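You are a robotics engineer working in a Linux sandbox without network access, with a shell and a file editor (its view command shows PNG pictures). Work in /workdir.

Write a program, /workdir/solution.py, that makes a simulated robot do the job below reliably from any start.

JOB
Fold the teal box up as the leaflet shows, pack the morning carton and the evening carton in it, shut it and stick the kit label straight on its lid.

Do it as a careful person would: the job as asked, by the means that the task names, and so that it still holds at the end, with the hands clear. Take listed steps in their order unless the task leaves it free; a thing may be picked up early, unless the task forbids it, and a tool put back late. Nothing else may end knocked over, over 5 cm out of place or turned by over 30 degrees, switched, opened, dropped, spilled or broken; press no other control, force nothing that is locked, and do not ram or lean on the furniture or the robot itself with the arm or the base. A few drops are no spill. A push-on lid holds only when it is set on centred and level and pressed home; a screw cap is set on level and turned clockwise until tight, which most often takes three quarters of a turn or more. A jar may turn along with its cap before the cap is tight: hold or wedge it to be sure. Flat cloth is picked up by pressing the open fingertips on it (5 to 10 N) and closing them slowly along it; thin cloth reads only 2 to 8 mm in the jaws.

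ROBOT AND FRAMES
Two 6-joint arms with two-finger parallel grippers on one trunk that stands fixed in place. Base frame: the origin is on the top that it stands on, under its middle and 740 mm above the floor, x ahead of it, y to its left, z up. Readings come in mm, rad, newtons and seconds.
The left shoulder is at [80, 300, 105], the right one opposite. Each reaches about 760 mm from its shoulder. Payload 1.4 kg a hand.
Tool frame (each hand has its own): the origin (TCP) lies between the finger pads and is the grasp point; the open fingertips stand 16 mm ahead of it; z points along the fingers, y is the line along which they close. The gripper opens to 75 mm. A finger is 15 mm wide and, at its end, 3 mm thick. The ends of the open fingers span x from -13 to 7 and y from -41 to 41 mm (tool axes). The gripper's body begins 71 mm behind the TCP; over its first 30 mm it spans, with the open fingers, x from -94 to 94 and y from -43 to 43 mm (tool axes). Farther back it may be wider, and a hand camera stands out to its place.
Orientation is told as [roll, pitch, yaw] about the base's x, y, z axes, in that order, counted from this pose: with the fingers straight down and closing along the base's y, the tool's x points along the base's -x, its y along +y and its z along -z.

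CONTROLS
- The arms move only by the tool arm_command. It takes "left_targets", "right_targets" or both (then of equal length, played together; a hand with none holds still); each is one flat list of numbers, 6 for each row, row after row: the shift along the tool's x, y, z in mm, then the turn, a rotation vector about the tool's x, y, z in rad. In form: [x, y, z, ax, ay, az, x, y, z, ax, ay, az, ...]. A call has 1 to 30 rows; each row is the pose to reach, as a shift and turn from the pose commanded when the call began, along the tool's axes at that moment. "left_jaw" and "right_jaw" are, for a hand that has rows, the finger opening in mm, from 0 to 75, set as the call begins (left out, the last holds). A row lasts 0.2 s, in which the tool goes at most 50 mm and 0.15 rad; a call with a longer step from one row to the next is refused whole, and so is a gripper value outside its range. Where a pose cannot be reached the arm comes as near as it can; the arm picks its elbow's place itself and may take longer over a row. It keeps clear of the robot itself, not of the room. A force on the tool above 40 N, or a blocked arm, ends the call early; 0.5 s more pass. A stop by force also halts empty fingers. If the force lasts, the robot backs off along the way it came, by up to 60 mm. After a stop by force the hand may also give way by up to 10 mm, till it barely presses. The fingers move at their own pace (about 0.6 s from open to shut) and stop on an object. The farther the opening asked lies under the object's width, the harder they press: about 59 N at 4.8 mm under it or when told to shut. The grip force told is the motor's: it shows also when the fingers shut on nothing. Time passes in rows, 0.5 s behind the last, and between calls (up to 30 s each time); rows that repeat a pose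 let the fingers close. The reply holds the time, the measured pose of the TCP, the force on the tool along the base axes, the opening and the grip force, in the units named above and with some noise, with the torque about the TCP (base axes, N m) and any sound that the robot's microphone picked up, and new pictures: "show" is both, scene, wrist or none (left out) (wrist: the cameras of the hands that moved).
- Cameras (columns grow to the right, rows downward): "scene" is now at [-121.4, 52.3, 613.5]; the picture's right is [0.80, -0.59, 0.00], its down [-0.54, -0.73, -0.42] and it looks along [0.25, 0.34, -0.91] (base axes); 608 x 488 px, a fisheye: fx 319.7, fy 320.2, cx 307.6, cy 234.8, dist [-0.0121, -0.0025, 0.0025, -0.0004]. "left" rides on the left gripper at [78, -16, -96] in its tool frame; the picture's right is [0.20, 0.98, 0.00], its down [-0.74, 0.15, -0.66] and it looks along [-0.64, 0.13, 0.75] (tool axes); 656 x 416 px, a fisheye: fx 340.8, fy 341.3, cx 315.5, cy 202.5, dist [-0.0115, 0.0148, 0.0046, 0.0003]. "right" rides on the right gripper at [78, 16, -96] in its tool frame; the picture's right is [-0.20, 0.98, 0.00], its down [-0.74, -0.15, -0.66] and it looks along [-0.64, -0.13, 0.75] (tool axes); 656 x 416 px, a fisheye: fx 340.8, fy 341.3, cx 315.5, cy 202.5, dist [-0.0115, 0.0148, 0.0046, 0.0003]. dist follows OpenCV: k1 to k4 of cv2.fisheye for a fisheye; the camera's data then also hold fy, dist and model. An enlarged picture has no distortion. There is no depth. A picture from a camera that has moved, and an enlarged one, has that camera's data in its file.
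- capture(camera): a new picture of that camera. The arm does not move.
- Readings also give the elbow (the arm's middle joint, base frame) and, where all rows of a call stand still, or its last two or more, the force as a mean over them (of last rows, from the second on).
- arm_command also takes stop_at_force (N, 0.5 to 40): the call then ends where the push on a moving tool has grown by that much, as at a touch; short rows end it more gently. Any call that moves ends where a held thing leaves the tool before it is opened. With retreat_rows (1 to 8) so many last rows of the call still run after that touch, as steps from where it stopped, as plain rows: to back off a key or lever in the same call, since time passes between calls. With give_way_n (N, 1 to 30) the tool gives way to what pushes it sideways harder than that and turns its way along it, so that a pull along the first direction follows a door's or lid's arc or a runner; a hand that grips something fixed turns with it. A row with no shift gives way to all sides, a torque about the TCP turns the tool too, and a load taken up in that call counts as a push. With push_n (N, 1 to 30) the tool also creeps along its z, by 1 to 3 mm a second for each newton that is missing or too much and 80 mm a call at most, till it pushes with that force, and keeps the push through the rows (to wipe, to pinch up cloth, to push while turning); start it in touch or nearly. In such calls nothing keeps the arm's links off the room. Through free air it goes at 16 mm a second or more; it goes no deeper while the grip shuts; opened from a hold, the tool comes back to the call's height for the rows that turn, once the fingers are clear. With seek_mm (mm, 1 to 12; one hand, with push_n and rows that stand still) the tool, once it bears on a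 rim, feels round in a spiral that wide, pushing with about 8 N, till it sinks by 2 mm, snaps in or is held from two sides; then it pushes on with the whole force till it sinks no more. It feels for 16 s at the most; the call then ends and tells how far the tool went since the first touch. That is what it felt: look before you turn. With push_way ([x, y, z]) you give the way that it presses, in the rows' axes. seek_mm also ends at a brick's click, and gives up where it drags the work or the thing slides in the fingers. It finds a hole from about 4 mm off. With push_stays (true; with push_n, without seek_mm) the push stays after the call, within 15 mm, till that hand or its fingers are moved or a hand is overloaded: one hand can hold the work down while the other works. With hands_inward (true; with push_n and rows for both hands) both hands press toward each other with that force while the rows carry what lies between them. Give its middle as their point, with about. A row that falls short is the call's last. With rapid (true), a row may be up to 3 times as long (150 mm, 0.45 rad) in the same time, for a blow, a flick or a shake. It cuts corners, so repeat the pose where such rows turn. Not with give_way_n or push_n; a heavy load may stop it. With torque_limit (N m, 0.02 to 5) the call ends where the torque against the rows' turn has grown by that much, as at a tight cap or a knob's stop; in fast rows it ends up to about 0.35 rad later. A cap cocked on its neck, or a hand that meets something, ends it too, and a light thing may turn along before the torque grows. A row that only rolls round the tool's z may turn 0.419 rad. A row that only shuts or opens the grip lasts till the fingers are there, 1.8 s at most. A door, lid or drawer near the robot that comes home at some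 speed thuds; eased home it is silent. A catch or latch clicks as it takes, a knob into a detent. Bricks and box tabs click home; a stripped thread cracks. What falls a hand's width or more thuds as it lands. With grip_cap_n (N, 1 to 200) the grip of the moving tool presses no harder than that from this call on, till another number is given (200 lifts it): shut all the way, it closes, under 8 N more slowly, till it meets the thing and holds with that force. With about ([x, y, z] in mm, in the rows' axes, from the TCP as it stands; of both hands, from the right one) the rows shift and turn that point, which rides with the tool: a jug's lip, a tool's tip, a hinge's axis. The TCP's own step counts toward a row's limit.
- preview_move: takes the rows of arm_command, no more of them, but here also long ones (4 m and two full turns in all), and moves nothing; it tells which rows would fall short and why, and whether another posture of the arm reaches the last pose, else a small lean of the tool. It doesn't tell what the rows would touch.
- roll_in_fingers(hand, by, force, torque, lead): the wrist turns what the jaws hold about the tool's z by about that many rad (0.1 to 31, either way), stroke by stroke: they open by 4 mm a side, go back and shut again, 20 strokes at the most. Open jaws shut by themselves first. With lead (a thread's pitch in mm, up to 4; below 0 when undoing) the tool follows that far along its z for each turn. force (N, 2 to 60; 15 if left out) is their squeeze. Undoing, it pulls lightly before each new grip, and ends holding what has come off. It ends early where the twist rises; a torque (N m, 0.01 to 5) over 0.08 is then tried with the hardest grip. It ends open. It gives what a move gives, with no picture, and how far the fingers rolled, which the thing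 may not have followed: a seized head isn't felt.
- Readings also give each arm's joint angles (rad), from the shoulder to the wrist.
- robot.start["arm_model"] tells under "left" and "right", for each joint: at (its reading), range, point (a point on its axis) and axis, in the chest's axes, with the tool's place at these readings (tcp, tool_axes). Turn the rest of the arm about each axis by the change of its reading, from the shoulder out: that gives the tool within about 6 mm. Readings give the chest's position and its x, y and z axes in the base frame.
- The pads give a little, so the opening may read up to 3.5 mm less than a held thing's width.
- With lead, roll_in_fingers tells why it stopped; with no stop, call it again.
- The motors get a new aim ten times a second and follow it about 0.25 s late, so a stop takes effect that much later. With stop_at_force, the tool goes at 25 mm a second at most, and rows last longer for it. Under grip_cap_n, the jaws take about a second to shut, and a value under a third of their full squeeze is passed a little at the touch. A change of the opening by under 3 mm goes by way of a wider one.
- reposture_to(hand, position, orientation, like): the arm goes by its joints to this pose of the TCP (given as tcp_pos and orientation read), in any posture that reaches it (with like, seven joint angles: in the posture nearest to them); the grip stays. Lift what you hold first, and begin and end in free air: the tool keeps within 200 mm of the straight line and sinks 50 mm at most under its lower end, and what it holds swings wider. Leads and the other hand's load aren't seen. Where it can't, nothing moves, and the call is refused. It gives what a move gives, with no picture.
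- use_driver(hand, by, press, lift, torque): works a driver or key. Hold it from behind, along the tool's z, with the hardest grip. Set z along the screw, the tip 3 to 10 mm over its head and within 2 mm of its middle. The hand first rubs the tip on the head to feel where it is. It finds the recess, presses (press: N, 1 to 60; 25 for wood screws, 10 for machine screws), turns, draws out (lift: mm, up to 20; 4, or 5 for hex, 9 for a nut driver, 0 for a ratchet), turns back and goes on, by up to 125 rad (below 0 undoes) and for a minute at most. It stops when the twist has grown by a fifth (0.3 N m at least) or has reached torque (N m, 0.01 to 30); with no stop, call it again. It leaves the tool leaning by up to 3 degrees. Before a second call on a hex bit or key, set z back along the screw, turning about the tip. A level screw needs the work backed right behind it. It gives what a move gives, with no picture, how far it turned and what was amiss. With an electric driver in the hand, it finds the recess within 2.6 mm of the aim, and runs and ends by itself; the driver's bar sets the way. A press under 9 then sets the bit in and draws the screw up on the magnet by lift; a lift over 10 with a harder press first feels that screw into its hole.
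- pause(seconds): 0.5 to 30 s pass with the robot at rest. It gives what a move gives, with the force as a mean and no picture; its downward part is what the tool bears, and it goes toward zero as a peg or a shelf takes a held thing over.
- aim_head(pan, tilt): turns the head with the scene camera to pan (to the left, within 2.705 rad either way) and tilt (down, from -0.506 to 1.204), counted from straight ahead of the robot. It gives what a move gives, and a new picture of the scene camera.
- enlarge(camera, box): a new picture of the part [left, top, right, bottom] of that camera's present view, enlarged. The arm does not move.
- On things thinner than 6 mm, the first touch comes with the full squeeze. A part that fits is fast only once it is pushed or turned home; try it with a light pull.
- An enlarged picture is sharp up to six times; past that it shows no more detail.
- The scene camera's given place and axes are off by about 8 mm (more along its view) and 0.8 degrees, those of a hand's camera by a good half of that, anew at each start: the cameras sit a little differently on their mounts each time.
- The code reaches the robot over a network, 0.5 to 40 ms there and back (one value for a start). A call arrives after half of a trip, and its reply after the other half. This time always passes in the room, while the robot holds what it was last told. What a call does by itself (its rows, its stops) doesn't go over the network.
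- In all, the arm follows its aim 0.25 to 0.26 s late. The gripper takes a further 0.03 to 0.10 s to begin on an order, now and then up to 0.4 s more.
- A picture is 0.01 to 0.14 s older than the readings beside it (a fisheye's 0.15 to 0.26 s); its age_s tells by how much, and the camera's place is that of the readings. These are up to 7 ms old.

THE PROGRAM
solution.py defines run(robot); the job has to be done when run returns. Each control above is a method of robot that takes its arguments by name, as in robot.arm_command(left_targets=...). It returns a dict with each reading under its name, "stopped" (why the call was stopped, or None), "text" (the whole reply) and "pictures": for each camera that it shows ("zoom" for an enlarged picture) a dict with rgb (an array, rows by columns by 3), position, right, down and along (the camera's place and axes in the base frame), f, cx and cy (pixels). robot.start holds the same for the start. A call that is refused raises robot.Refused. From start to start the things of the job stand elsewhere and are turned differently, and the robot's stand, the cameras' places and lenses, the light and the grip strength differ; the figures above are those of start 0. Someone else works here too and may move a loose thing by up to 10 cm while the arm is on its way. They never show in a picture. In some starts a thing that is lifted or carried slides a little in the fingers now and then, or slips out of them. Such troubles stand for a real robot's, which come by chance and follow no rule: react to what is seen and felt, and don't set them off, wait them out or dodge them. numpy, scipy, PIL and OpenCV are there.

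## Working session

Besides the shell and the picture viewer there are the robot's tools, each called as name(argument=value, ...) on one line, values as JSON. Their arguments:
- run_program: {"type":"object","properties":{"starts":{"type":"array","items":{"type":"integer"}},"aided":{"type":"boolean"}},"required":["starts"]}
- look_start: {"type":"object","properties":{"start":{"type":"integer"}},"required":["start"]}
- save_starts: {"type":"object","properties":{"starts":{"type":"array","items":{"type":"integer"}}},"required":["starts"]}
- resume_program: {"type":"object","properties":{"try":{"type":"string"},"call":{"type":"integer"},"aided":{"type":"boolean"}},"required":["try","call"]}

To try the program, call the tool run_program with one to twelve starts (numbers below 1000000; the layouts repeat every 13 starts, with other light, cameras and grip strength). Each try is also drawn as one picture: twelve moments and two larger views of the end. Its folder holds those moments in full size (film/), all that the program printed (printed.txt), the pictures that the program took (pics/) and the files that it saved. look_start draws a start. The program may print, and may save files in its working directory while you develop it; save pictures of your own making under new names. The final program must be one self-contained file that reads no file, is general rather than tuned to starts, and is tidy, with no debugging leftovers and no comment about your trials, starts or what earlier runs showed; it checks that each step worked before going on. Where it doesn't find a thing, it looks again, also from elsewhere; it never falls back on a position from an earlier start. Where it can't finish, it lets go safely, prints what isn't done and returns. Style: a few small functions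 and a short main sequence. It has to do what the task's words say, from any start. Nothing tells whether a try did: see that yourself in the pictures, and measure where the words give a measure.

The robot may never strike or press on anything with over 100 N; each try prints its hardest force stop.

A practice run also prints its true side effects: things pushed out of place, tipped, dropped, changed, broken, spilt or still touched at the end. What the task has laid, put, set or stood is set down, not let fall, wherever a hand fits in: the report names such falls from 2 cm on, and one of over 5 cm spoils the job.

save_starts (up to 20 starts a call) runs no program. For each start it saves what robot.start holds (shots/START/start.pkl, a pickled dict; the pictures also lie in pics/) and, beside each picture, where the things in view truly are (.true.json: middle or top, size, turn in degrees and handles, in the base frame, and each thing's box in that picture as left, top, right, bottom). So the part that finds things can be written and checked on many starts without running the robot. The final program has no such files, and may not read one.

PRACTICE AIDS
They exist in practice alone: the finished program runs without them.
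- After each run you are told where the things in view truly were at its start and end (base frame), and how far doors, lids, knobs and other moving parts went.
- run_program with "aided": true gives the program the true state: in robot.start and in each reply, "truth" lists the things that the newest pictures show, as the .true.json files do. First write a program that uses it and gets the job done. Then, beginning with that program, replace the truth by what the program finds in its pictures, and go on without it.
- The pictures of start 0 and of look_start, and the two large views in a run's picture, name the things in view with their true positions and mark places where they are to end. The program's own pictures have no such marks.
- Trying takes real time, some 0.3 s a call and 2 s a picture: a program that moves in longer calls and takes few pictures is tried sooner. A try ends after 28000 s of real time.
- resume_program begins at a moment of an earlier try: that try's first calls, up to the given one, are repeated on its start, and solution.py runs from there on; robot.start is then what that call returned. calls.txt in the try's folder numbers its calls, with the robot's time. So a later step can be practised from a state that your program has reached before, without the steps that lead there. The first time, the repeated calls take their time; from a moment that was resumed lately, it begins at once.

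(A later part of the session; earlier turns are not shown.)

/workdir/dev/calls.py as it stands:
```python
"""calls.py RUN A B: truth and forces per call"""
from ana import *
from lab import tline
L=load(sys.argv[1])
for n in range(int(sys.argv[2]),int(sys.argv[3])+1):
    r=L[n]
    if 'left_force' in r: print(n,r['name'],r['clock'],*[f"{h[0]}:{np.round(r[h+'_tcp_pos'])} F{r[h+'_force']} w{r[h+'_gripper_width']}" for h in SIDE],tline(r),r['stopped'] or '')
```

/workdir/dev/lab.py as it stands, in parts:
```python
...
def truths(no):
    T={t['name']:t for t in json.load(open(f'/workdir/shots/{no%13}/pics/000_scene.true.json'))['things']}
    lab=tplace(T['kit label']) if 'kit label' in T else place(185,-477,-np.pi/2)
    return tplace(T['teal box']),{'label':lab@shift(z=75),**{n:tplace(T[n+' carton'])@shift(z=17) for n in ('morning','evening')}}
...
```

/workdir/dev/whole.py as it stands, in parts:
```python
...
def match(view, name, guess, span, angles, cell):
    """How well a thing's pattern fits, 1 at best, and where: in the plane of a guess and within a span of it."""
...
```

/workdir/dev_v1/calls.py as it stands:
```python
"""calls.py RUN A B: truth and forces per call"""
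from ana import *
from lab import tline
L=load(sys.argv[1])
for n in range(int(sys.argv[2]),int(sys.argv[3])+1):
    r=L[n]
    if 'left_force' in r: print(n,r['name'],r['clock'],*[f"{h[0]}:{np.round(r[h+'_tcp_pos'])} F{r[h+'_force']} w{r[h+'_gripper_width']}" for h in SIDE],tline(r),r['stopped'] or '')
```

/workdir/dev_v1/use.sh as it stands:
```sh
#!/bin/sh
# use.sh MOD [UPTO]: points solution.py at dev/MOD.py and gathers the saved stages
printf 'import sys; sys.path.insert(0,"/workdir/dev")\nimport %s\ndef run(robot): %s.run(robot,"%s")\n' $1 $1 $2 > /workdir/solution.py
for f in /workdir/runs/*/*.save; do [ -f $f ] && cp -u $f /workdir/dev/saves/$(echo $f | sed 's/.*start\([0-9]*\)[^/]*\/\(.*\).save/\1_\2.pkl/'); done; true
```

```bash
cd /workdir/dev; sed -n 95,233p kin.py; cat ed.py; cat fake.py | head -90
```

```text
    """All combinations of the values, one flat array for each range."""
    return [axis.ravel() for axis in np.meshgrid(*ranges)]


def best(options):
    return max(options, key=lambda option: option[0])


# ---- The arms' build ----

SIDE = {"left": 1.0, "right": -1.0}
DOWN = np.diag([-1.0, 1.0, -1.0])
UPPER_ARM, FOREARM, FOREARM_BEND = 264.0, np.hypot(245.0, 60.0), np.arctan2(60.0, 245.0)
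WRIST, HAND, CRANK = 74.0, 166.3, 44.0
LOW = np.array([-2.0, -1.536, 0.6, -1.536, 0.035, -2.059])
HIGH = np.array([1.85, 2.059, 3.054, 1.536, 3.107, 2.059])
STIFFNESS = np.array([80.0, 80.0, 80.0, 10.0, 10.0, 10.0])
FRICTION = np.array([0.003, 0.0105, 0.010, 0.005, 0.007, 0.006])
TIP, CORNER = (0.5, 0.0, 16.0), (5.8, 0.0, 16.0)
# Balls that cover the hand, the forearm and the upper arm: link, middle and radius.
BALLS = np.array([(4, -18, 0, -28, 26), (3, 0, 0, 0, 37), (2, 74, 0, 68, 36), (2, 12, 0, 16, 44), (4, 82, -15, -107, 18),
                  (4, -44, 0, -115, 38), *((4, x, y, -74, r) for x, r in ((-77, 24), (-11, 30)) for y in (-25, 25)),
                  *((1, x, 0, 60, 40) for x in (65, 130, 195)), (1, 0, 0, 0, 55),
                  *((0, 0, 0, z, 41) for z in (200, 150, 100, 50)), (0, 0, 0, 0, 50)], float)
HAND_BALLS, FOREARM_BALLS, UPPER_BALLS = np.s_[..., :10, :], np.s_[..., [2, 3, 10, 11, 12], :], np.s_[..., 14:19, :]
# The same for the arms' feet and for the head's mast: middle and radius.
BODY = np.array([*((60, y, z, r) for y in (300, -300) for z, r in ((70, 64), (0, 88))), (0, 0, 15, 55),
                 *((24 - 0.31 * z, 0, z, 28) for z in range(70, 400, 30))], float)


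def links(hand, q):
    """Frames of shoulder, elbow, wrist, hand root and tool at the joint angles q."""
    s, q = SIDE[hand], np.moveaxis(q, -1, 0)
    shoulder = shift(60, 300 * s, 105) @ turn("z", -s * q[0]) @ shift(20) @ turn("y", q[1])
    elbow = shoulder @ shift(z=UPPER_ARM) @ turn("y", q[2] - np.pi / 2)
    wrist = elbow @ shift(245, 0, 60) @ turn("y", q[3])
    root = wrist @ shift(WRIST) @ turn("z", s * (q[4] - np.pi / 2))
    tool = root @ turn("x", -s * q[5]) @ (shift(HAND, 0, -CRANK) @ turn("y", np.pi / 2))
    return shoulder, elbow, wrist, root, tool


def forward(hand, q):
    return links(hand, q)[-1]


def joints(hand, T):
    """Joint angles that put the tool at T, whether or not they lie within their ranges."""
    s = SIDE[hand]
    x, y, z = np.moveaxis(carry(T, [-CRANK, 0, -HAND]) - [60, 300 * s, 105], -1, 0)
    R = turn("z", -np.arctan2(y, x)) @ T
    swing, pitch = np.arcsin(np.clip(R[..., 1, 2], -1, 1)), np.arctan2(R[..., 0, 2], R[..., 2, 2]) % (2 * np.pi) - np.pi / 2
    out, up = np.hypot(x, y) - 20 - WRIST * np.cos(pitch), z + WRIST * np.sin(pitch)
    bend = np.arccos(np.clip((out**2 + up**2 - UPPER_ARM**2 - FOREARM**2) / (2 * UPPER_ARM * FOREARM), -1, 1))
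    lean = np.arctan2(out, up) - np.arctan2(FOREARM * np.sin(bend), UPPER_ARM + FOREARM * np.cos(bend))
    elbow, R = bend + FOREARM_BEND, turn("z", -swing) @ turn("y", -pitch) @ R
    roll = np.arctan2(R[..., 1, 0], -R[..., 2, 0])
    return np.stack([-s * np.arctan2(y, x), lean, elbow, pitch - lean - elbow + np.pi / 2, np.pi / 2 + s * swing, -s * roll], -1)


def levers(hand, q):
    """How the fingertips move with each joint, in metres for a radian."""
    shoulder, elbow, wrist, root, tool = (F[..., :3, :] for F in links(hand, q))
    s, foot = SIDE[hand], shoulder[..., 3] * Z + [60, 300 * SIDE[hand], 0]
    axes = np.stack([-s * unit(foot * Z), shoulder[..., 1], elbow[..., 1], wrist[..., 1], s * root[..., 2], -s * root[..., 0]], -2)
    pivots = np.stack([foot] + [F[..., 3] for F in (shoulder, elbow, wrist, root, root)], -2)
    return 1e-3 * np.cross(axes, carry(tool, TIP)[..., None, :] - pivots)


def within_ranges(hand, q):
    """Brings joint angles within their ranges; the other joints make up for that at the fingertips as far as they can."""
    tips = carry(forward(hand, q), TIP)
    for _ in range(4):
        q = np.clip(q, LOW + 0.03, HIGH - 0.03)
        free = levers(hand, q) * (np.minimum(q - LOW, HIGH - q) > 0.031)[..., None]
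        miss = 1e-3 * (tips - carry(forward(hand, q), TIP))
        q = q + np.einsum("...ji,...j->...i", np.linalg.pinv(free, 0.1), miss).clip(-0.1, 0.1)
    return np.clip(q, LOW + 0.03, HIGH - 0.03)


def give(hand, q, push):
    """How far the soft joints give way when the fingertips exert a force, short of where the arm would count as blocked."""
    arms = levers(hand, q)
    angles = np.einsum("...ij,...j->...i", arms, push) / STIFFNESS
    return angles / np.maximum(length(np.einsum("...ij,...i->...j", arms, angles)) / 0.078, 1)[..., None]


def balls(hand, q, more=()):
    """Middles and radii of the balls that cover an arm."""
    table = np.vstack([BALLS, *more])
    middles = carry(np.stack(links(hand, q), -3)[..., table[:, 0].astype(int), :, :], table[:, 1:4] * [1, SIDE[hand], 1])
    return as_balls(middles, table[:, 4:])


def as_balls(points, radius=0):
    return np.concatenate([points, 0 * points[..., :1] + radius], -1)


def seen_from(T, spheres):
    return as_balls(carry(inverse(T)[..., None, :, :], spheres[..., :3]), spheres[..., 3:])


def gap(a, b):
    a, b = a[..., :, None, :], b[..., None, :, :]
    return (length(a[..., :3] - b[..., :3]) - a[..., 3] - b[..., 3]).min((-1, -2))


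def block_gap(a, middle, half):
    beyond = np.abs(a[..., :3] - middle) - half
    return (length(np.maximum(beyond, 0)) + np.minimum(beyond.max(-1), 0) - a[..., 3]).min(-1)


def plate_gap(a):
    """The least gap between balls and the plates that the arms stand on."""
    return block_gap(np.where([0, 1, 0, 0], np.abs(a), a), (60, 300, 0), (42, 106, 73))


def body_gap(own):
    """The least gap between a hand and its own upper arm, or between an arm and the robot's fixed parts."""
    return np.min([gap(own[HAND_BALLS], own[UPPER_BALLS]), gap(own[..., :13, :], BODY), plate_gap(own[HAND_BALLS])], 0)


def post_gap(a, posts):
    """The least gap between balls and upright posts, which are given by x, y, radius, height and taper."""
    a = a[..., None, :]
    aside = length(a[..., :2] - posts[:, :2]) - posts[:, 2] + posts[:, 4] * a[..., 2]
    return (np.maximum(aside / np.hypot(1, posts[:, 4]), a[..., 2] - posts[:, 3]) - a[..., 3]).min((-1, -2), initial=999)


def leeway(q):
    """The joints' least distance from their limits, reckoned as millimetres of room."""
    return 200 * (np.minimum(q - LOW, HIGH - q).min(-1) - 0.02)


def rpy_pose(p, rpy):
    return frame(Rotation.from_euler("xyz", rpy).as_matrix() @ DOWN, p)


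def pose_rpy(T):
    return Rotation.from_matrix(T[:3, :3] @ DOWN).as_euler("xyz")
def sub(f,a,b):
    s=open(f).read(); assert s.count(a)==1,(f,a[:60],s.count(a)); open(f,'w').write(s.replace(a,b))
def fun(f,name,new):
    """replaces a top-level function"""
    import re
    s=open(f).read(); m=re.search(rf'^def {name}\(.*?(?=^\S|\Z)(?<=\n)',s,re.S|re.M); assert m,(f,name)
    end=m.end()==len(s)
    open(f,'w').write((s[:m.start()]+(new.strip('\n')+'\n\n\n' if new.strip() else '')+s[m.end():]).rstrip('\n')+'\n')
"""kinematic stand-in for the robot: python3 fake.py MOD STARTS [FROM] ; reports limits, steps and near misses per note()"""
import sys,os,pickle,importlib,numpy as np
from geo import *
import whole,lab
os.environ['FAKE']='1'
FIX=[('table',np.eye(4),blk((-300,900),(-900,900),(-50,0))),('pole',np.eye(4),cyl((10,0,30),(-160,0,600),22)),('polefoot',np.eye(4),cyl((0,0,0),(0,0,40),50))]+[(n,shift(60,y),cyl((0,0,0),(0,0,100),42)) for n,y in (('footL',300),('footR',-300))]
SHAPE={'label':blk((-60,60),(-19,99),(-75,0)),'morning':blk((-46,46),(-22,22),(-17,0)),'evening':blk((-46,46),(-22,22),(-17,0))}
D=Dist(FIX+[(n,np.eye(4),v) for n,v in SHAPE.items()])
BOX=int(os.environ.get('BOX',0));DRAW=os.environ.get('DRAW','').split(',');IMS=[]
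class Refused(Exception): pass
class Fake:
    Refused=Refused
    def __init__(s,no):
        s.start=pickle.load(open(f'/workdir/shots/{no%13}/start.pkl','rb'));s.st=dict(s.start);s.T={h:rpy_pose(s.st[h+'_tcp_pos'],s.st[h+'_orientation']) for h in SIDE};s.n=0;s.t=0;s.bad={};s.no=no
    def flag(s,k,v): s.bad[k]=min(v,s.bad.get(k,99))
    def pieces(s): return [arm_pieces(h,joints(h,s.T[h]),s.st[h+'_gripper_width']) for h in SIDE]
    def report(s,tag):
        if s.bad: print(f'{s.no} [{s.n}] {tag}:',', '.join(f'{k} {v:.2g}' for k,v in sorted(s.bad.items(),key=lambda x:x[1])[:7]))
        s.bad={}
        if any(d and tag.startswith(d) for d in DRAW):
            B=s.rig.box;ps=s.true()[0]+s.true()[1]+box_pieces(B,s.rig.folds)+s.things()+FIX[1:]
            for e in ((60,-330,420),(0,420,330)):
                im=draw(ps,eye(carry(B,e),carry(B,[0,0,60])),f=520)[0];cv2.putText(im,tag,(4,14),0,.5,(200,0,0));IMS.append(im)
    def things(s): return [(n,T,SHAPE[n]) for n,T in s.rig.things.items() if n in SHAPE]
    def true(s,Q=None): return [arm_pieces(h,joints(h,(Q or {}).get(h,a.goal)),s.st[h+'_gripper_width']) for h,a in s.rig.arms.items()]
    def set(s,h,T):
        s.T[h]=T;s.st=dict(s.st);T=forward(h,s.rig.arms[h].wanted);s.st[h+'_tcp_pos']=T[:3,3];s.st[h+'_orientation']=pose_rpy(T)
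    def reposture_to(s,hand,position,orientation):
        s.n+=1;s.t+=1.3;s.set(hand,rpy_pose(position,orientation));return s.st
    def watch(s,paths):
        for i in range(0,max(map(len,paths.values())),1+FAST):
            Q={a.hand:p[min(i,len(p)-1)][0] for a,p in paths.items()};P=s.true(Q)
            for d,a,b in D.near(*P,5)[:1]: s.flag('ARMS '+a[:3]+'/'+b[:3],d)
            for h,p in zip(SIDE,P):
                if h not in Q: continue
                q=s.rig.arms[h].joints(Q[h]);m=np.minimum(q-LOW,HIGH-q)
                if m.min()<.02: s.flag(f"LIMIT {h} J{1+m.argmin()}",m.min())
                for d,a,b in D.near(p[3:],FIX+s.things()+p[:1],4):
                    if not (b=='table' and a[1]=='f' and a[3] in '01'): s.flag(a[:4]+'/'+b,d)
                if BOX:
                    for d,a,b in D.near(p[3:],box_pieces(s.rig.box,s.rig.folds),2):
                        if not (a[1]=='f' and a[3]=='0' and BOX==1): s.flag(a[:3]+'/'+b,d)
    def arm_command(s,**k):
        s.n+=1;n=max(len(k.get(h+'_targets',[])) for h in SIDE)//6
        for h in SIDE:
            if h+'_jaw' in k: s.st[h+'_gripper_width']=k[h+'_jaw']
            if h+'_targets' in k:
                P=[s.T[h]@from_row(r) for r in np.reshape(k[h+'_targets'],(-1,6))]
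                for a,b in zip([s.T[h]]+P,P):
                    r=to_row(inverse(a)@b)
                    if np.linalg.norm(r[:3])>50 or np.linalg.norm(r[3:])>.15: s.flag('STEP '+h,-np.linalg.norm(r[3:]))
                s.set(h,P[-1])
        s.t+=.2*n+.5;return s.st
    def pause(s,seconds): s.n+=1;s.t+=seconds;return s.st
    def aim_head(s,**k): s.n+=1;return s.st
    def capture(s,**k): s.n+=1;return s.st
    def enlarge(s,**k): s.n+=1;return dict(s.st,pictures={'zoom':s.start['pictures']['scene']})
FAST=1
EDGE=[350,305,320,320,405,315,405,300,315,322,367,405,320]
def setup(rig,no):
    rig.box,rig.things=lab.truths(no);rig.borders=0*whole.LANES+EDGE[no]
    if no in (4,6,11):
        L=whole.LANES;c,x,k={4:(-7,406,-.05),6:(-100,410,-.035),11:(-292,360,.23)}[no];rig.borders=np.where(abs(L-c)>208,616,x+k*(L-c));rig.walls=[(x+135,y,140,265,.45) for x,y in zip(rig.borders[::4],L[::4]) if x<480]
if __name__=='__main__':
    W=whole;lab.Lab.fake=True;play=W.Rig.play;check=W.Rig.check
    def played(r,paths,*a,**k): play(r,paths,*a,**k);r.robot.watch(paths)
    lab.Lab.play=played;lab.Lab.check=lambda r,g,c:check(r,g or any(w in c for w in('grasp missed','click','slipped','blocked','between the')),c)
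    V=type('V',(),{'score':1});W.get_bearings.__code__=(lambda rig:survey(rig)).__code__
    W.survey=lambda rig:(setup(rig,rig.robot.no),rig.park());W.locate=lambda r,p=(),**k:None;W.Arm.look=lambda a:V;W.look_at=lambda *a:V;W.recognise=lambda v,n,g,*a:g
    if not os.environ.get('LAY'):
        def lay(rig,steps): merit=W.all_of(*(W.any_of(*(W.judge(rig,h,st,35) for h in SIDE)) for st in steps));s,rig.box=W.best_place(rig,lambda P:merit(P)-30*(1-P[...,0,1]),rig.box if rig.box[0,1]>.6 else place(np.median(rig.borders)-110,rig.box[1,3]/2,-np.pi/2));rig.note(f'goal {s:.0f} {place_of(rig.box)*[1,1,57.3]}')
        W.lay_out=lay
    for no in (range(13) if sys.argv[1]=='all' else map(int,sys.argv[1].split(','))):
        os.makedirs(f'/tmp/fake_start{no}',exist_ok=True);os.chdir(f'/tmp/fake_start{no}')
        f=Fake(no);lab.run(f,*sys.argv[2:3],most=0)
        f.report('end');print(no,'calls',f.n,'time',round(f.t),'box',place_of(f.rig.box))
    if IMS:
        from mont import mont;mont(IMS,4,400)
```

```bash
cd /workdir/dev; ls ../runs | tail -14; grep -n "=== call\|rouble\|grasp\|hand sees\|tight\|search" ../runs/078_start61/out.txt | tail -32 | cut -c1-220; python3 calls.py 78_61 466 480 | cut -c1-260
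```

```text
077_start49
077_start50
078_start51
078_start52
078_start53
078_start54
078_start55
078_start56
078_start57
078_start58
078_start59
078_start60
078_start61
078_start62
218:[478] grasp 4 left  
219:[483] hand sees morning 0.17 None  
220:[486] search morning 50.29 [ 245.8  179.6 -130. ]  
221:[486] grasp -31 left  
222:[489] hand sees morning 60.32 [ 14. -36.  -1.]  
223:[489] grasp -33 left  
224:[492] hand sees morning 70.42 [76. 42.  2.]  
225:[492] grasp -9 left  
226:[496] hand sees morning 0.20 None  
230:[501] search morning 50.29 [ 245.8  179.6 -130. ]  
233:[501] grasp -31 left  
234:[504] hand sees morning 60.32 [ 14. -36.  -1.]  
235:[504] grasp -33 left  
236:[507] hand sees morning 80.53 [72. 45.  1.]  
237:[507] grasp -11 left  
238:[511] hand sees morning 0.20 None  
239:[514] search morning 50.29 [ 245.8  179.6 -130. ]  
240:[514] grasp -31 left  
241:[517] hand sees morning 60.32 [ 15. -37.  -1.]  
242:[517] grasp -33 left  
243:[520] hand sees morning 80.50 [69. 44.  1.]  
254:[533] grasp -6 left  
255:[536] hand sees morning 0.20 None  
256:[539] search morning 50.29 [ 245.   180.3 -130. ]  
257:[539] grasp -31 left  
258:[542] hand sees morning 60.31 [ 14. -34.  -1.]  
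259:[542] grasp -33 left  
260:[545] hand sees morning 80.50 [67. 35.  1.]  
261:[545] grasp -8 left  
262:[548] hand sees morning 70.37 [ -6.9  28.7 -61. ]  
263:[548] grasp -28 left  
264:[551] hand sees morning 70.44 [-21. -51.  -1.]  
466 pause 1190.9 l:[239. 208.  92.] F[4.6, 6.4, 17.2] w74.6 r:[ 326. -386.  222.] F[-0.8, -0.3, -1.3] w0.0 box[254,-73,2]-77/0 B90 
468 arm_command 1193.8 l:[218. 112.  96.] F[7.3, 2.5, 14.5] w74.6 r:[ 326. -386.  222.] F[-1.4, 0.6, -1.4] w0.0 box[254,-73,2]-77/0 B90 F84 
469 pause 1194.8 l:[218. 112.  96.] F[7.6, 3.6, 14.8] w74.6 r:[ 326. -386.  222.] F[-0.7, 0.7, -1.0] w0.0 box[254,-73,2]-77/0 B90 F84 
471 arm_command 1201.4 l:[326. 382. 227.] F[1.4, -0.5, -0.7] w74.9 r:[ 326. -386.  223.] F[-1.1, 0.0, -0.7] w0.0 box[254,-73,2]-77/0 B90 
472 arm_command 1206.4 l:[326. 382. 227.] F[-0.7, 0.0, -0.1] w74.9 r:[249. 136.  97.] F[0.5, 4.3, 2.6] w75.2 box[254,-73,2]-77/0 B90 F84 stopped in row 21 (right hand): the force on the tool passed its limit at 40 N (the readings are from after the stop); the 
473 reposture_to 1207.1 l:[326. 382. 227.] F[-0.5, -0.2, -1.2] w74.9 r:[248. 135. 100.] F[-1.1, -4.3, -2.5] w75.2 box[254,-73,2]-77/0 B90 F84 
474 arm_command 1211.8 l:[326. 382. 227.] F[0.5, -0.3, -0.3] w74.9 r:[ 324. -383.  222.] F[2.6, 0.0, 3.6] w75.2 box[254,-73,2]-77/0 F84 
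476 arm_command 1226.4 l:[326. 382. 227.] F[0.7, -0.6, 0.0] w74.9 r:[218. 161.  96.] F[0.9, -5.4, 5.6] w74.9 box[254,-73,2]-77/0 B90 F84 
477 pause 1227.5 l:[326. 382. 227.] F[0.5, -0.3, 0.3] w74.9 r:[218. 161.  96.] F[0.4, -5.4, 3.7] w75.0 box[254,-73,2]-77/0 B90 F84 
479 arm_command 1233.3 l:[326. 382. 227.] F[0.7, -0.3, -0.5] w74.9 r:[ 321. -383.  222.] F[3.2, -0.8, 3.6] w75.1 box[254,-73,2]-77/0 F84 
480 reposture_to 1234.0 l:[325. 382. 231.] F[-2.5, -1.0, -2.7] w74.9 r:[ 321. -382.  221.] F[1.4, -0.5, 1.9] w75.1 box[254,-73,2]-77/0 F84 
```

```bash
cd /workdir/dev; cat lab.py | cut -c1-260; cat show.py; cat use.sh
```

```text
"""development helpers"""
import pickle, os, re, glob, time, json, numpy as np
import whole
from whole import *
from rig0 import Rec
np.set_printoptions(precision=1,suppress=True,linewidth=200)
LONG={'front wall':'front','back wall':'back','tuck flap':'tuck','outer wall':'outer','wall top':'top','inner wall':'inner','lid wing':'wing'}
def pname(n):
    n=n.replace('teal box ','')
    for a,b in LONG.items(): n=n.replace(a,b)
    return n
def short(n): return n if n in ('lid','tuck') else n[0].upper() if ' ' not in n else n[0]+''.join(w[0] for w in n.split()[1:]).upper()
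def angles(r): return {pname(t['name']):t['now'] for t in r.get('truth',[]) if 'now' in t and t['name'].startswith('teal')}
def thing(r,name='teal box'): return ([t for t in r.get('truth',[]) if t['name']==name]+[None])[0]
def tplace(t): return place(*t['centre'][:2],np.radians(t['yaw']))
def fl(F): return ' '.join(f'{short(k)}{v:.0f}' for k,v in sorted(F.items()) if abs(v)>1.5 and not(abs(v-89.5)<2.2 and k[-3:] in('ear','ter','ner','top')))
def tline(r):
    b=thing(r)
    return (f"box{[int(v) for v in b['centre']]}{b['yaw']:.0f}/{b['tilt']} ".replace(', ',',') if b else '')+fl(angles(r))
def fmt(v): return '('+' '.join(f'{x:.1f}' for x in v)+')'
NO=lambda:int(re.search(r'start(\d+)',os.getcwd()).group(1))
def truths(no):
    T={t['name']:t for t in json.load(open(f'/workdir/shots/{no%13}/pics/000_scene.true.json'))['things']}
    lab=tplace(T['kit label']) if 'kit label' in T else place(185,-477,-np.pi/2)
    return tplace(T['teal box']),{'label':lab@shift(z=75),**{n:tplace(T[n+' carton'])@shift(z=17) for n in ('morning','evening')}}
class Stop(Exception): pass
class Lab(Rig):
    fake=False;upto='';troubles=0;most=2;limit=9e9
    def __init__(s,robot):
        super().__init__(robot if s.fake else Rec(robot)); s.out=open('out.txt','w');s.stage=0;s.true={};s.gauge=SAME;s.t0=time.time();Lab.one=s
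        if s.fake: robot.rig=s
        if robot.start['clock']>0.5:
            d=pickle.load(open(min(glob.glob(f'/workdir/dev/saves/{NO()}_*.pkl'),key=lambda f:abs(float(f.split('_')[-1][:-4])-robot.start['clock'])),'rb'));s.robot.n=d.pop('n')
            for h,a in d.pop('arms').items(): a['load']=a['load'] or [];s.arms[h].__dict__.update(a);s.arms[h].hear(robot.start)
            s.__dict__.update(d);s.mover=None;s.skipping=True;s.troubles=0
    def skip(s,stage,args):
        name=stage.__name__+''.join('_'+a for a in args if isinstance(a,str))
        if getattr(s,'skipping',0) and name!=s.stage: return True
        s.skipping=False;s.stage=name;s.save(name)
        if s.upto and name.startswith(s.upto): raise Stop
    def failed(s):
        import traceback,sys;e=sys.exc_info()[1];print('TROUBLE',str(e)[:230],[t.name for t in traceback.extract_tb(e.__traceback__)[2:] if t.name not in('perform','fold','check','play','take_up')],file=s.out,flush=True);s.note('then',*s.arms.values());s.troub
        if s.fake: print('TROUBLE',e)
        if s.troubles>s.most:
            if not s.fake: s.robot.capture(camera='scene');look_at(s,s.card())
            raise Stop
    def note(rig,tag,*arms,point=TIP,box=False):
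        o=''
        if rig.fake: rig.robot.report(tag)
        for a in arms:
            I=inverse(rig.box);w=a.where(point)
            o+=f'{a.hand[0]}:{fmt(w)} e{fmt(w-a.where(point,a.goal))} F{fmt(a.mirror*(I[:3,:3]@a.felt))} w{a.width:.1f} '
        if box:
            B,F,q,P=rig.fitted;T=rig.robot.angles;o+=f'q{q:.2f} B{fmt(place_of(B)*[1,1,57.3])} '
            if rig.robot.box: o+=f'err{fmt(place_of(inverse(rig.gauge@tplace(rig.robot.box))@B)*[1,1,57.3])} '
            o+=' '.join(f'{short(k)}{F[k]:.0f}'+(f'/{T[k]:.0f}' if k in T else '') for k in P)
        print(f'[{rig.robot.n}]',tag,o,tline(rig.state) if arms else '',*rig.robot.__dict__.pop('heard',[]),file=rig.out,flush=True)
    def save(s,name):
        if s.fake or s.robot.n in (0,getattr(s,'saved',0)) and name==getattr(s,'savedname',name): return
        if s.gauge is SAME and s.robot.box and s.borders is not None: s.gauge=s.box@inverse(tplace(s.robot.box));print('gauge',fmt(place_of(s.gauge)*[1,1,57.3]),file=s.out)
        s.call('pause',seconds=.5);s.saved,s.savedname=s.robot.n,name
        d={k:v for k,v in s.__dict__.items() if k not in ('robot','state','arms','out','t0')};d['n']=s.robot.n
        d['scene']=View(s.scene.lens,s.scene_error)
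        d['arms']={h:{k:v for k,v in a.__dict__.items() if k!='rig'} for h,a in s.arms.items()}
        pickle.dump(d,open(f'{s.state["clock"]:.1f}.save','wb'));print(f'=== call {s.robot.n} t={s.state["clock"]:.0f} real={time.time()-s.t0:.0f} {name}',file=s.out,flush=True)
        if time.time()-s.t0>s.limit: raise Stop
def run(robot,upto='',most=2,limit=9e9):
    whole.Rig=Lab;Lab.upto,Lab.most,Lab.limit=upto,most,limit
    try: whole.run(robot);print('END',file=Lab.one.out,flush=True)
    except Stop: pass
    except Exception:
        import traceback;traceback.print_exc(file=Lab.one.out);Lab.one.out.flush()
        if Lab.fake: raise
def zoom(arm,point,half=45):
    v=View(pickle.load(open(f'/workdir/shots/{NO()%13}/start.pkl','rb'))['pictures'][arm.hand]);u=v.pixels(arm.mirror[[1,0,2]]*point,mount(arm.hand)@from_row(arm.errors[16:]))
    arm.rig.robot.enlarge(camera=arm.hand,box=np.r_[u-half,u+half].astype(int).tolist())
def trial(f):
    def run(robot,*a):
        rig=Lab(robot)
        try: f(rig)
        except Exception:
            import traceback;traceback.print_exc(file=rig.out);rig.out.flush()
    return run
"""show.py RUN COLS WIDTH calls... : pictures of these calls from the run's log -> pics/m.png"""
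from ana import *
L=load(sys.argv[1]);ims=[]
for a in sys.argv[4:] or [n for n in L if L[n]['name'] in ('enlarge','capture')]:
    n=int(a);im=lp(L[n])['rgb'].copy();w=int(sys.argv[3]);im=cv2.resize(im,(w,im.shape[0]*w//im.shape[1]),interpolation=cv2.INTER_AREA);cv2.putText(im,str(n),(3,14),0,.5,(255,255,0));ims.append(im)
mont(ims,int(sys.argv[2]),int(sys.argv[3]))
#!/bin/sh
# use.sh UPTO MOST_TROUBLES REAL_LIMIT: builds, points solution.py at the lab and gathers the saved stages
cd /workdir/dev; python3 build.py
printf 'import sys; sys.path.insert(0,"/workdir/dev")\nimport %s as m\ndef run(robot): m.run(robot,"%s",%s,%s)\n' ${MOD:-lab} "$1" ${2:-2} ${3:-9e9} > /workdir/solution.py
for f in /workdir/runs/0[6-9]*/*.save /workdir/runs/[1-9]*/*.save; do [ -f $f ] && cp -u $f /workdir/dev/saves/$(echo $f | sed 's/.*start\([0-9]*\)[^/]*\/\(.*\).save/\1_\2.pkl/'); done; true
```

```bash
cd /workdir/dev; sed -n 1,12p ../runs/078_start61/out.txt | cut -c1-200; echo ...; sed -n 200,218p ../runs/078_start61/out.txt | cut -c1-250; python3 calls.py 78_61 455 466 | cut -c1-150
```

```text
[6] search blank 80.69 [143. -98.  71.]  
[7] search morning 50.30 [ 251.   203.4 -130. ]  
[8] search evening 80.76 [ 238.2 -461.7    9. ]  
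[9] search label 90.77 [243.3 174.3  52. ]  
[9] borders [324 324 324 324 324 324 320 320 320 320 320 320 320 320 320 320 320 320 320 320 320] walls 0  
[43] sights 11 of 11  
[77] sights 11 of 11  
[78] located q0.94 B(141.3 -98.6 71.0) err(20.7 3.0 1.0)  
[79] calibrated 0.89  
[81] search blank 80.67 [ 139.2 -115.6   71. ]  
[82] search morning 50.29 [ 245.7  181.  -130. ]  
[83] search evening 80.76 [ 232.7 -480.3    9. ]  
...
=== call 456 t=1158 real=1984 fold_side_right
=== call 457 t=1159 real=1986 pack_carton_morning
[461] >> pack left -30  
[461] better left -27 [ 264.4  -55.5 -112.5]  
[461] grasp -30 left  
[464] hand sees morning 60.32 [ 14. -35.   2.]  
[464] grasp -35 left  
[467] hand sees morning 80.49 [71. 33. -2.]  
[467] grasp -14 left  
[470] hand sees morning 70.47 [-51. -14.   1.]  
[470] grasp -37 right  
TROUBLE stopped in row 21 (right hand): the force on the tool passed its limit at 40 N (the readings are from after the stop); the commanded pose is now the measured one ['pack', 'approach', 'travel']
[472] then l:(425.0 180.3 209.5) e(0.0 0.0 0.0) F(-0.0 0.0 0.0) w74.9 r:(-209.8 47.0 75.0) e(0.0 0.0 0.0) F(0.0 0.0 0.0) w75.2  box[254,-73,2]-77/0 B90 F84 <472:stopped in row 21 (right hand): the force on the tool passed its limit at 40 N (the readi
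[475] located q0.92 B(255.3 -70.7 -76.6) err(1.9 0.1 -0.2) B90/90 
[475] >> pack right -37  
[475] better right -37 [255.3 -70.7 -76.6]  
[475] grasp -37 right  
[478] hand sees morning 80.38 [-87.   9.  -0.]  
[478] grasp 4 left  
456 pause 1157.7 l:[230.   9.  37.] F[-1.4, -0.7, 8.3] w8.7 r:[ 325. -385.  221.] F[-1.6, 1.2, -2.0] w0.0 box[253,-73,2]-77/0 B90 F84 
457 pause 1158.7 l:[230.   9.  37.] F[-1.1, -0.8, 9.8] w8.7 r:[ 325. -385.  221.] F[-1.3, 1.2, -2.1] w0.0 box[253,-73,2]-77/0 B90 F84 
458 arm_command 1160.2 l:[231.   8.  38.] F[-1.4, 0.6, 2.3] w8.7 r:[ 325. -385.  221.] F[-1.9, 1.8, -2.2] w0.0 box[254,-73,2]-77/0 B90 F84 
459 arm_command 1163.0 l:[196.  18.  98.] F[1.8, 1.9, -1.8] w29.8 r:[ 325. -385.  221.] F[-1.0, 1.1, -2.8] w0.0 box[254,-73,2]-77/0 B90 F84 
460 reposture_to 1163.7 l:[196.  19. 100.] F[0.0, 1.6, -1.2] w29.8 r:[ 325. -385.  221.] F[-1.2, 1.0, -1.5] w0.0 box[254,-73,2]-77/0 B90 F84 
461 arm_command 1167.8 l:[328. 382. 226.] F[0.4, -1.5, 0.1] w29.8 r:[ 325. -385.  222.] F[-0.9, -0.3, -2.1] w0.0 box[254,-73,2]-77/0 B90 
462 arm_command 1181.4 l:[270. 206.  74.] F[1.2, 4.4, 3.9] w75.0 r:[ 325. -385.  222.] F[-1.8, -0.2, -1.4] w0.0 box[254,-73,2]-77/0 B90 
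463 pause 1182.4 l:[270. 207.  74.] F[1.4, 3.4, 4.4] w75.0 r:[ 325. -385.  222.] F[-1.3, 0.0, -1.1] w0.0 box[254,-73,2]-77/0 B90 
465 arm_command 1189.9 l:[239. 208.  92.] F[4.6, 5.3, 14.8] w74.6 r:[ 325. -386.  222.] F[-1.6, 0.7, -1.0] w0.0 box[254,-73,2]-77/0 B90 
466 pause 1190.9 l:[239. 208.  92.] F[4.6, 6.4, 17.2] w74.6 r:[ 326. -386.  222.] F[-0.8, -0.3, -1.3] w0.0 box[254,-73,2]-77/0 B90 
```

```bash
cd /workdir/dev; cat see.py | sed -n 1,125p
```

```text
from box import *

# ---- Pictures ----

TEAL, YELLOW, PURPLE, WHITE = range(4)


def patch(left, right, low, high):
    return [(left, low), (right, low), (right, high), (left, high)]


# What the things look like from above: coloured polygons, of which the later ones cover the earlier.
PATTERNS = {
    "blank": [(TEAL, corners) for *_, corners in PANELS.values()],
    "morning": [(YELLOW, patch(-46, 46, -22.5, 22.5)), (WHITE, patch(-43, 43, -2, 19.5))],
    "evening": [(PURPLE, patch(-46, 46, -22.5, 22.5)), (WHITE, patch(-43, 43, -2, 19.5))],
    "label": [(WHITE, patch(-30, 30, -42.5, 42.5)), (YELLOW, patch(-30, 30, 29, 42.5))],
}
TIP_MARKS = np.array([[5.7, 38.3, 15.0], [5.7, -38.3, 15.0]])


class View:
    """A picture with its lens and its camera's pose, and the balls that may stand in the way."""

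    def __init__(self, picture, error=SAME, screens=np.zeros((0, 4))):
        self.lens, self.rgb, self.screens = picture, picture["rgb"], screens
        axes = np.transpose([picture["right"], picture["down"], picture["along"]])
        self.pose = frame(Rotation.from_matrix(axes).as_matrix(), picture["position"]) @ error
        self.red, self.green, self.blue = cv2.split(cv2.GaussianBlur(self.rgb.astype(np.float32), (0, 0), 0.7))
        self.teal = np.minimum(self.green, self.blue + 10) - self.red

    @cached_property
    def colours(self):
        """How surely each pixel is teal, yellow, purple and white."""
        r, g, b = self.red, self.green, self.blue
        top, low = np.maximum(np.maximum(r, g), b) + 15, np.minimum(np.minimum(r, g), b)
        tints = [self.teal / top / 0.5, (np.minimum(r, g) - b) / np.minimum(top, 140) / 0.7, np.minimum(2.5 * (r - g), b - g) / top / 0.3]
        tints = np.clip(3 * np.dstack(tints) - 1, 0, 1)
        return np.dstack([tints, np.clip(3 * low / np.percentile(low, 99.7) - 1.2, 0, 1) * (1 - tints.max(2))]).astype(np.float32)

    def pixels(self, points, pose=None):
        d = carry(inverse(self.pose if pose is None else pose), points)
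        if self.lens.get("model") == "fisheye":
            aside = np.maximum(length(d[..., :2]), 1e-9)
            angle = np.arctan2(aside, d[..., 2])
            scale = angle * np.polyval([*self.lens["dist"][::-1], 1], angle**2) / aside
        else:
            scale = 1 / np.maximum(d[..., 2], 1e-6)
        focus = [self.lens["f"], self.lens.get("fy", self.lens["f"])]
        return d[..., :2] * scale[..., None] * focus + [self.lens["cx"], self.lens["cy"]]

    def plan(self, image, plane, xs, ys):
        """The image as it lies in the xy plane of a frame, rows along ys."""
        uv = self.pixels(carry(plane, np.stack(np.meshgrid(xs, ys, [0]), -1)[:, :, 0])).astype(np.float32)
        return cv2.remap(image, uv[..., 0], uv[..., 1], cv2.INTER_LINEAR)

    def screened(self, points):
        rays, middles = points - self.pose[:3, 3], self.screens[:, :3] - self.pose[:3, 3]
        along = unit(rays) @ middles.T
        return ((length(middles) ** 2 - along**2 < self.screens[:, 3] ** 2) & (along < length(rays)[..., None] + 20)).any(-1)


def outline(name):
    return np.array([(x, y, 0.0) for _, corners in PATTERNS[name] for x, y in corners])


def sample(image, uv, outside=np.nan):
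    return map_coordinates(image, [uv[..., 1], uv[..., 0]], order=1, cval=outside)


def match(view, name, guess, span, angles, cell):
    """How well a thing's pattern fits, 1 at best, and where: in the plane of a guess and within a span of it."""
    used = sorted({colour for colour, _ in PATTERNS[name]})
    n, m = int((length(outline(name)).max() + 15) / cell), int(span / cell)
    steps = np.arange(-n - m, n + m + 1) * cell
    seen, found = view.plan(np.ascontiguousarray(view.colours[..., used]), guess, steps, steps), []
    for turned in turn("z", np.radians(angles)):
        filled = np.zeros((2 * n + 1, 2 * n + 1, len(used)), np.float32)
        for colour, corners in PATTERNS[name]:
            corners = 16 * (corners @ turned[:2, :2].T / cell + n)
            cv2.fillConvexPoly(filled, corners.astype(np.int32), [float(colour == c) for c in used], shift=4)
        filled = filled.squeeze()
        rim = cv2.GaussianBlur(filled, (0, 0), 0.7) - cv2.GaussianBlur(filled, (0, 0), 5)
        _, score, _, (i, j) = cv2.minMaxLoc(cv2.matchTemplate(seen, rim / (rim * filled).sum(), cv2.TM_CCORR))
        found.append((score, guess @ shift((i - m) * cell, (j - m) * cell) @ turned))
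    return best(found)


def cover(view, camera, folds, shrink=1):
    """The pixels that the box covers for a camera given in its frame."""
    covered = np.zeros(np.array(view.red.shape) // shrink, np.float32)
    for face in (0, CARD):
        uv = view.pixels(folded(folds, RIM_PANEL[RIM_CORNER], RIM_POINT[RIM_CORNER] + face * Z), camera)
        uv = (16 * np.clip(uv + 0.5, -9999, 9999) / shrink - 8).astype(np.int32)
        for corners in np.split(uv, np.flatnonzero(np.diff(RIM_PANEL[RIM_CORNER])) + 1):
            cv2.fillConvexPoly(covered, corners, 1, shift=4)
    return covered


def visible_edges(view, camera, folds):
    """The rim points on the box's outline and on its pale cut edges: panel, point, pixel, way outward, whether cut."""
    unfold = inverse(np.array(list(panel_frames(folds).values())))
    eyes, outward = carry(unfold, camera[:3, 3]), np.cross(RIM_WAY, Z)
    facing = (unit(eyes[RIM_PANEL] - RIM_POINT) * outward).sum(1)
    cut = (facing > 0.6) & (panel_at(RIM_POINT + 1.5 * outward) == 255)
    points = RIM_POINT + np.outer(np.where(cut, 0.5, eyes[RIM_PANEL, 2] > 0), CARD * Z)
    spots = folded(folds, RIM_PANEL, points)
    uv = view.pixels(spots, camera)
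    out = unit((view.pixels(folded(folds, RIM_PANEL, points + RIM_WAY), camera) - uv + 1e-9) @ [[0, 1], [-1, 0]])
    covered = cover(view, camera, folds)
    ahead, behind = (sum(sample(covered, uv + s * d * out) for d in (4, 7)) for s in (1, -1))
    flat = carry(unfold[:, None], spots) - eyes[:, None]
    share = (CARD / 2 - eyes[:, None, 2]) / (flat[..., 2] + 1e-9)
    hidden = (panel_at(eyes[:, None] + share[..., None] * flat) == np.arange(len(PANELS))[:, None]) & (share < 0.995)
    keep = (cut | (np.abs(ahead - behind) > 1.8)) & ~hidden.any(0) & ~RIM_CORNER
    keep &= ~view.screened(carry(view.pose @ inverse(camera), spots))
    return [column[keep] for column in (RIM_PANEL, points, uv, out * np.where(ahead > behind, -1, 1)[:, None], cut)]


def find_edges(view, camera, folds, reach):
    """Those visible edges that the picture shows within reach, and the share of all that they make."""
    panels, points, uv, out, cut = visible_edges(view, camera, folds)
    steps = np.arange(-reach - 6, reach + 6.01, 0.5)
    line = uv[:, None] + steps[:, None] * out[:, None]
    teal, red, warm = (sample(image, line) for image in (view.teal, view.red, 2 * view.red - 1.7 * view.blue))
```

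```bash
cd /workdir/dev; for n in morning evening label; do echo "search $n:"; cat ../runs/07[678]_start*/out.txt | grep "search $n" | awk '{print $4}' | sort -n | uniq -c | awk '{printf "%s(%s) ",$2,$1}'; echo; echo "hand $n:"; for d in ../runs/07[678]_start*; do case $d in *61) continue;; esac; grep "hand sees $n" $d/out.txt; done | awk '{print $5}' | sort -n | tr '\n' ' '; echo; done; python3 show.py 78_53 2 450 562; cp ../pics/m.png ../pics/m1.png; python3 show.py 78_54 2 450 589; python3 -c "
import cv2,numpy as np
a=cv2.imread('/workdir/pics/m1.png');b=cv2.imread('/workdir/pics/m.png');h=min(len(a),len(b));cv2.imwrite('/workdir/pics/m.png',np.hstack([a[:h,:450],b[:h,:450]]))"
```

```text
search morning:
40.27(3) 40.28(1) 50.29(12) 50.30(6) 60.49(1) 60.62(1) 70.40(1) 70.42(1) 70.48(1) 70.52(1) 70.53(1) 70.56(2) 70.57(1) 70.67(3) 70.68(2) 70.70(2) 70.71(1) 70.72(5) 70.73(5) 70.75(3) 70.76(1) 70.78(2) 70.79(5) 70.81(3) 70.83(1) 70.84(3) 70.85(7) 70.86(1) 80.62(1) 80.63(1) 80.65(2) 80.70(1) 80.72(1) 80.73(1) 80.75(3) 80.76(1) 80.77(1) 80.81(1) 80.82(1) 80.84(1) 80.85(1) 80.88(1) 90.65(1) 90.69(1) 90.74(1) 90.75(1) 90.82(1) 90.83(2) 90.85(1) 90.86(2) 
hand morning:
60.66 60.70 70.66 70.74 70.74 70.76 70.77 70.78 70.78 70.79 70.79 70.80 70.81 70.82 70.82 70.82 70.83 70.83 70.83 70.83 70.83 70.85 70.86 80.78 80.78 80.83 80.84 80.85 80.85 80.85 
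search evening:
0.13(7) 0.14(3) 0.16(2) 0.17(3) 0.22(2) 0.23(1) 0.24(4) 0.25(1) 0.29(2) 0.30(5) 0.31(6) 30.19(4) 40.34(1) 50.25(2) 50.26(2) 50.28(1) 50.29(3) 50.33(3) 50.34(2) 50.35(1) 50.39(2) 50.40(1) 60.26(2) 60.34(1) 60.35(1) 70.79(2) 70.82(1) 80.60(1) 80.62(1) 80.66(1) 80.73(1) 80.75(1) 80.76(3) 80.77(1) 80.79(2) 80.80(4) 80.81(2) 80.82(2) 80.83(7) 80.84(7) 80.85(14) 80.86(9) 80.87(4) 80.88(2) 90.72(1) 90.74(1) 90.75(1) 90.76(1) 90.77(1) 90.78(3) 90.79(1) 90.81(3) 90.82(1) 100.83(1) 
hand evening:
30.43 30.43 30.43 30.43 30.44 50.60 60.63 70.76 70.79 70.80 70.85 70.87 80.77 80.78 80.80 80.80 80.81 80.83 80.84 80.84 80.84 80.84 80.84 80.85 80.85 80.86 80.86 80.86 80.87 80.87 80.88 80.88 80.90 90.82 90.83 
search label:
0.16(1) 0.17(1) 0.18(1) 0.24(2) 0.25(2) 0.26(6) 0.27(20) 0.28(12) 0.29(4) 0.30(7) 0.34(3) 0.35(4) 0.36(1) 0.40(1) 20.37(1) 20.38(1) 60.59(1) 60.68(1) 80.67(1) 80.73(1) 80.74(1) 90.64(1) 90.65(4) 90.67(1) 90.68(1) 90.69(1) 90.70(4) 90.71(1) 90.72(1) 90.73(2) 90.74(3) 90.75(4) 90.76(2) 90.77(3) 90.78(2) 90.79(1) 90.81(2) 90.82(2) 90.83(2) 90.84(2) 90.85(1) 90.86(2) 90.87(3) 90.88(10) 90.89(6) 90.90(2) 100.62(2) 100.63(1) 100.64(3) 
hand label:
0.29 0.33 40.27 50.34 50.34 50.34 50.37 50.58 50.69 80.76 90.70 90.76 90.81 90.83 90.87 90.89 
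```

View /workdir/pics/m.png

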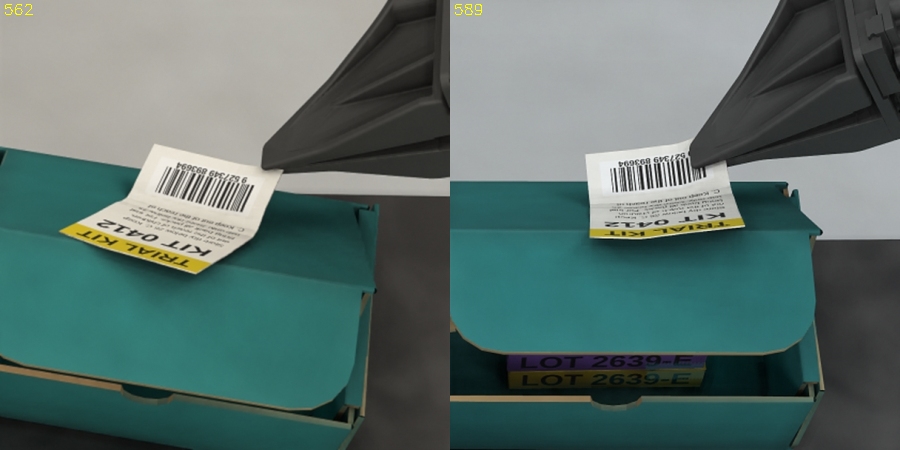

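```bash
cd /workdir/dev; cat > s_.py <<'E'
import glob,re,lab,numpy as np
for d in sorted(glob.glob('../runs/07[678]_start*')):
    no=int(d.split('start')[1]);T=lab.truths(no)[1];seen=set()
    for l in open(d+'/out.txt'):
        m=re.match(r'\[(\d+)\] (search|hand sees) (morning|evening|label) ([\d.]+) (.*)',l)
        if not m: continue
        v=float(m[4]);sh,sc=v//10/10,v%10
        if m[2]=='search':
            p=np.array(m[5].strip().strip('[]').split()[:2],float);e=np.linalg.norm(p-T[m[3]][:2,3])
            if (sc<.6 and e<45) or (e>45 and sh>.35):
                k=(m[3],round(e,-1),sh)
                if k not in seen: print(d[-11:],no%13,m[1],m[3],sh,round(sc,2),'err',round(e))
                seen.add(k)
        elif (sc<.6 or sh<.6) and no!=61: print(d[-11:],no%13,m[1],'HAND',m[3],sh,round(sc,2),m[5][:30])
E
python3 s_.py
```

```text
076_start30 4 396 morning 0.7 0.81 err 60
076_start34 8 13 evening 0.6 0.26 err 14
076_start34 8 21 evening 0.3 0.19 err 36
076_start34 8 25 evening 0.5 0.35 err 7
076_start34 8 101 morning 0.6 0.49 err 18
076_start35 9 7 morning 0.5 0.29 err 646
076_start35 9 25 morning 0.7 0.4 err 10
076_start35 9 115 morning 0.5 0.3 err 659
076_start35 9 119 morning 0.7 0.42 err 4
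076_start37 11 9 label 0.6 0.59 err 31
077_start40 1 7 morning 0.7 0.56 err 19
077_start40 1 8 evening 0.5 0.39 err 35
077_start40 1 82 morning 0.7 0.57 err 4
077_start40 1 83 evening 0.5 0.39 err 17
077_start41 2 89 morning 0.7 0.52 err 13
077_start41 2 543 morning 0.9 0.74 err 103
077_start47 8 13 evening 0.5 0.34 err 18
077_start47 8 25 evening 0.5 0.25 err 9
077_start48 9 7 morning 0.4 0.27 err 651
077_start48 9 21 morning 0.4 0.28 err 656
077_start48 9 101 morning 0.5 0.3 err 654
077_start48 9 115 morning 0.5 0.29 err 659
077_start50 11 612 HAND label 0.0 0.33 None  
078_start51 12 692 HAND label 0.5 0.69 [-3. -1.  0.]  
078_start52 0 393 HAND evening 0.3 0.43 None  
078_start52 0 399 HAND evening 0.3 0.43 None  
078_start52 0 405 HAND evening 0.3 0.43 None  
078_start52 0 411 HAND evening 0.3 0.43 None  
078_start52 0 417 HAND evening 0.3 0.44 None  
078_start52 0 425 HAND evening 0.5 0.6 [ 2. -2. -0.]  
078_start53 1 7 morning 0.7 0.53 err 10
078_start53 1 8 evening 0.5 0.34 err 25
078_start53 1 82 morning 0.7 0.56 err 5
078_start53 1 83 evening 0.4 0.34 err 16
078_start53 1 88 evening 0.5 0.4 err 19
078_start53 1 572 HAND label 0.0 0.29 None   <570:heard: thud, thud,
078_start54 2 89 morning 0.7 0.48 err 13
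078_start54 2 594 HAND label 0.5 0.34 [-7. 16.  6.]  
078_start54 2 597 HAND label 0.5 0.37 [-5.  12.2  8. ]  
078_start54 2 600 HAND label 0.5 0.34 [-4. 17.  6.]  
078_start54 2 603 HAND label 0.5 0.34 [-1. 16.  6.]  
078_start54 2 606 HAND label 0.4 0.27 None  
078_start59 7 635 HAND label 0.5 0.58 [ 1.  0. -1.]  
078_start60 8 13 evening 0.8 0.6 err 11
078_start61 9 7 morning 0.5 0.3 err 681
078_start61 9 82 morning 0.5 0.29 err 658
```

```bash
cd /workdir/dev; python3 show.py 78_52 2 480 393 425
```

```text
(no output)
```

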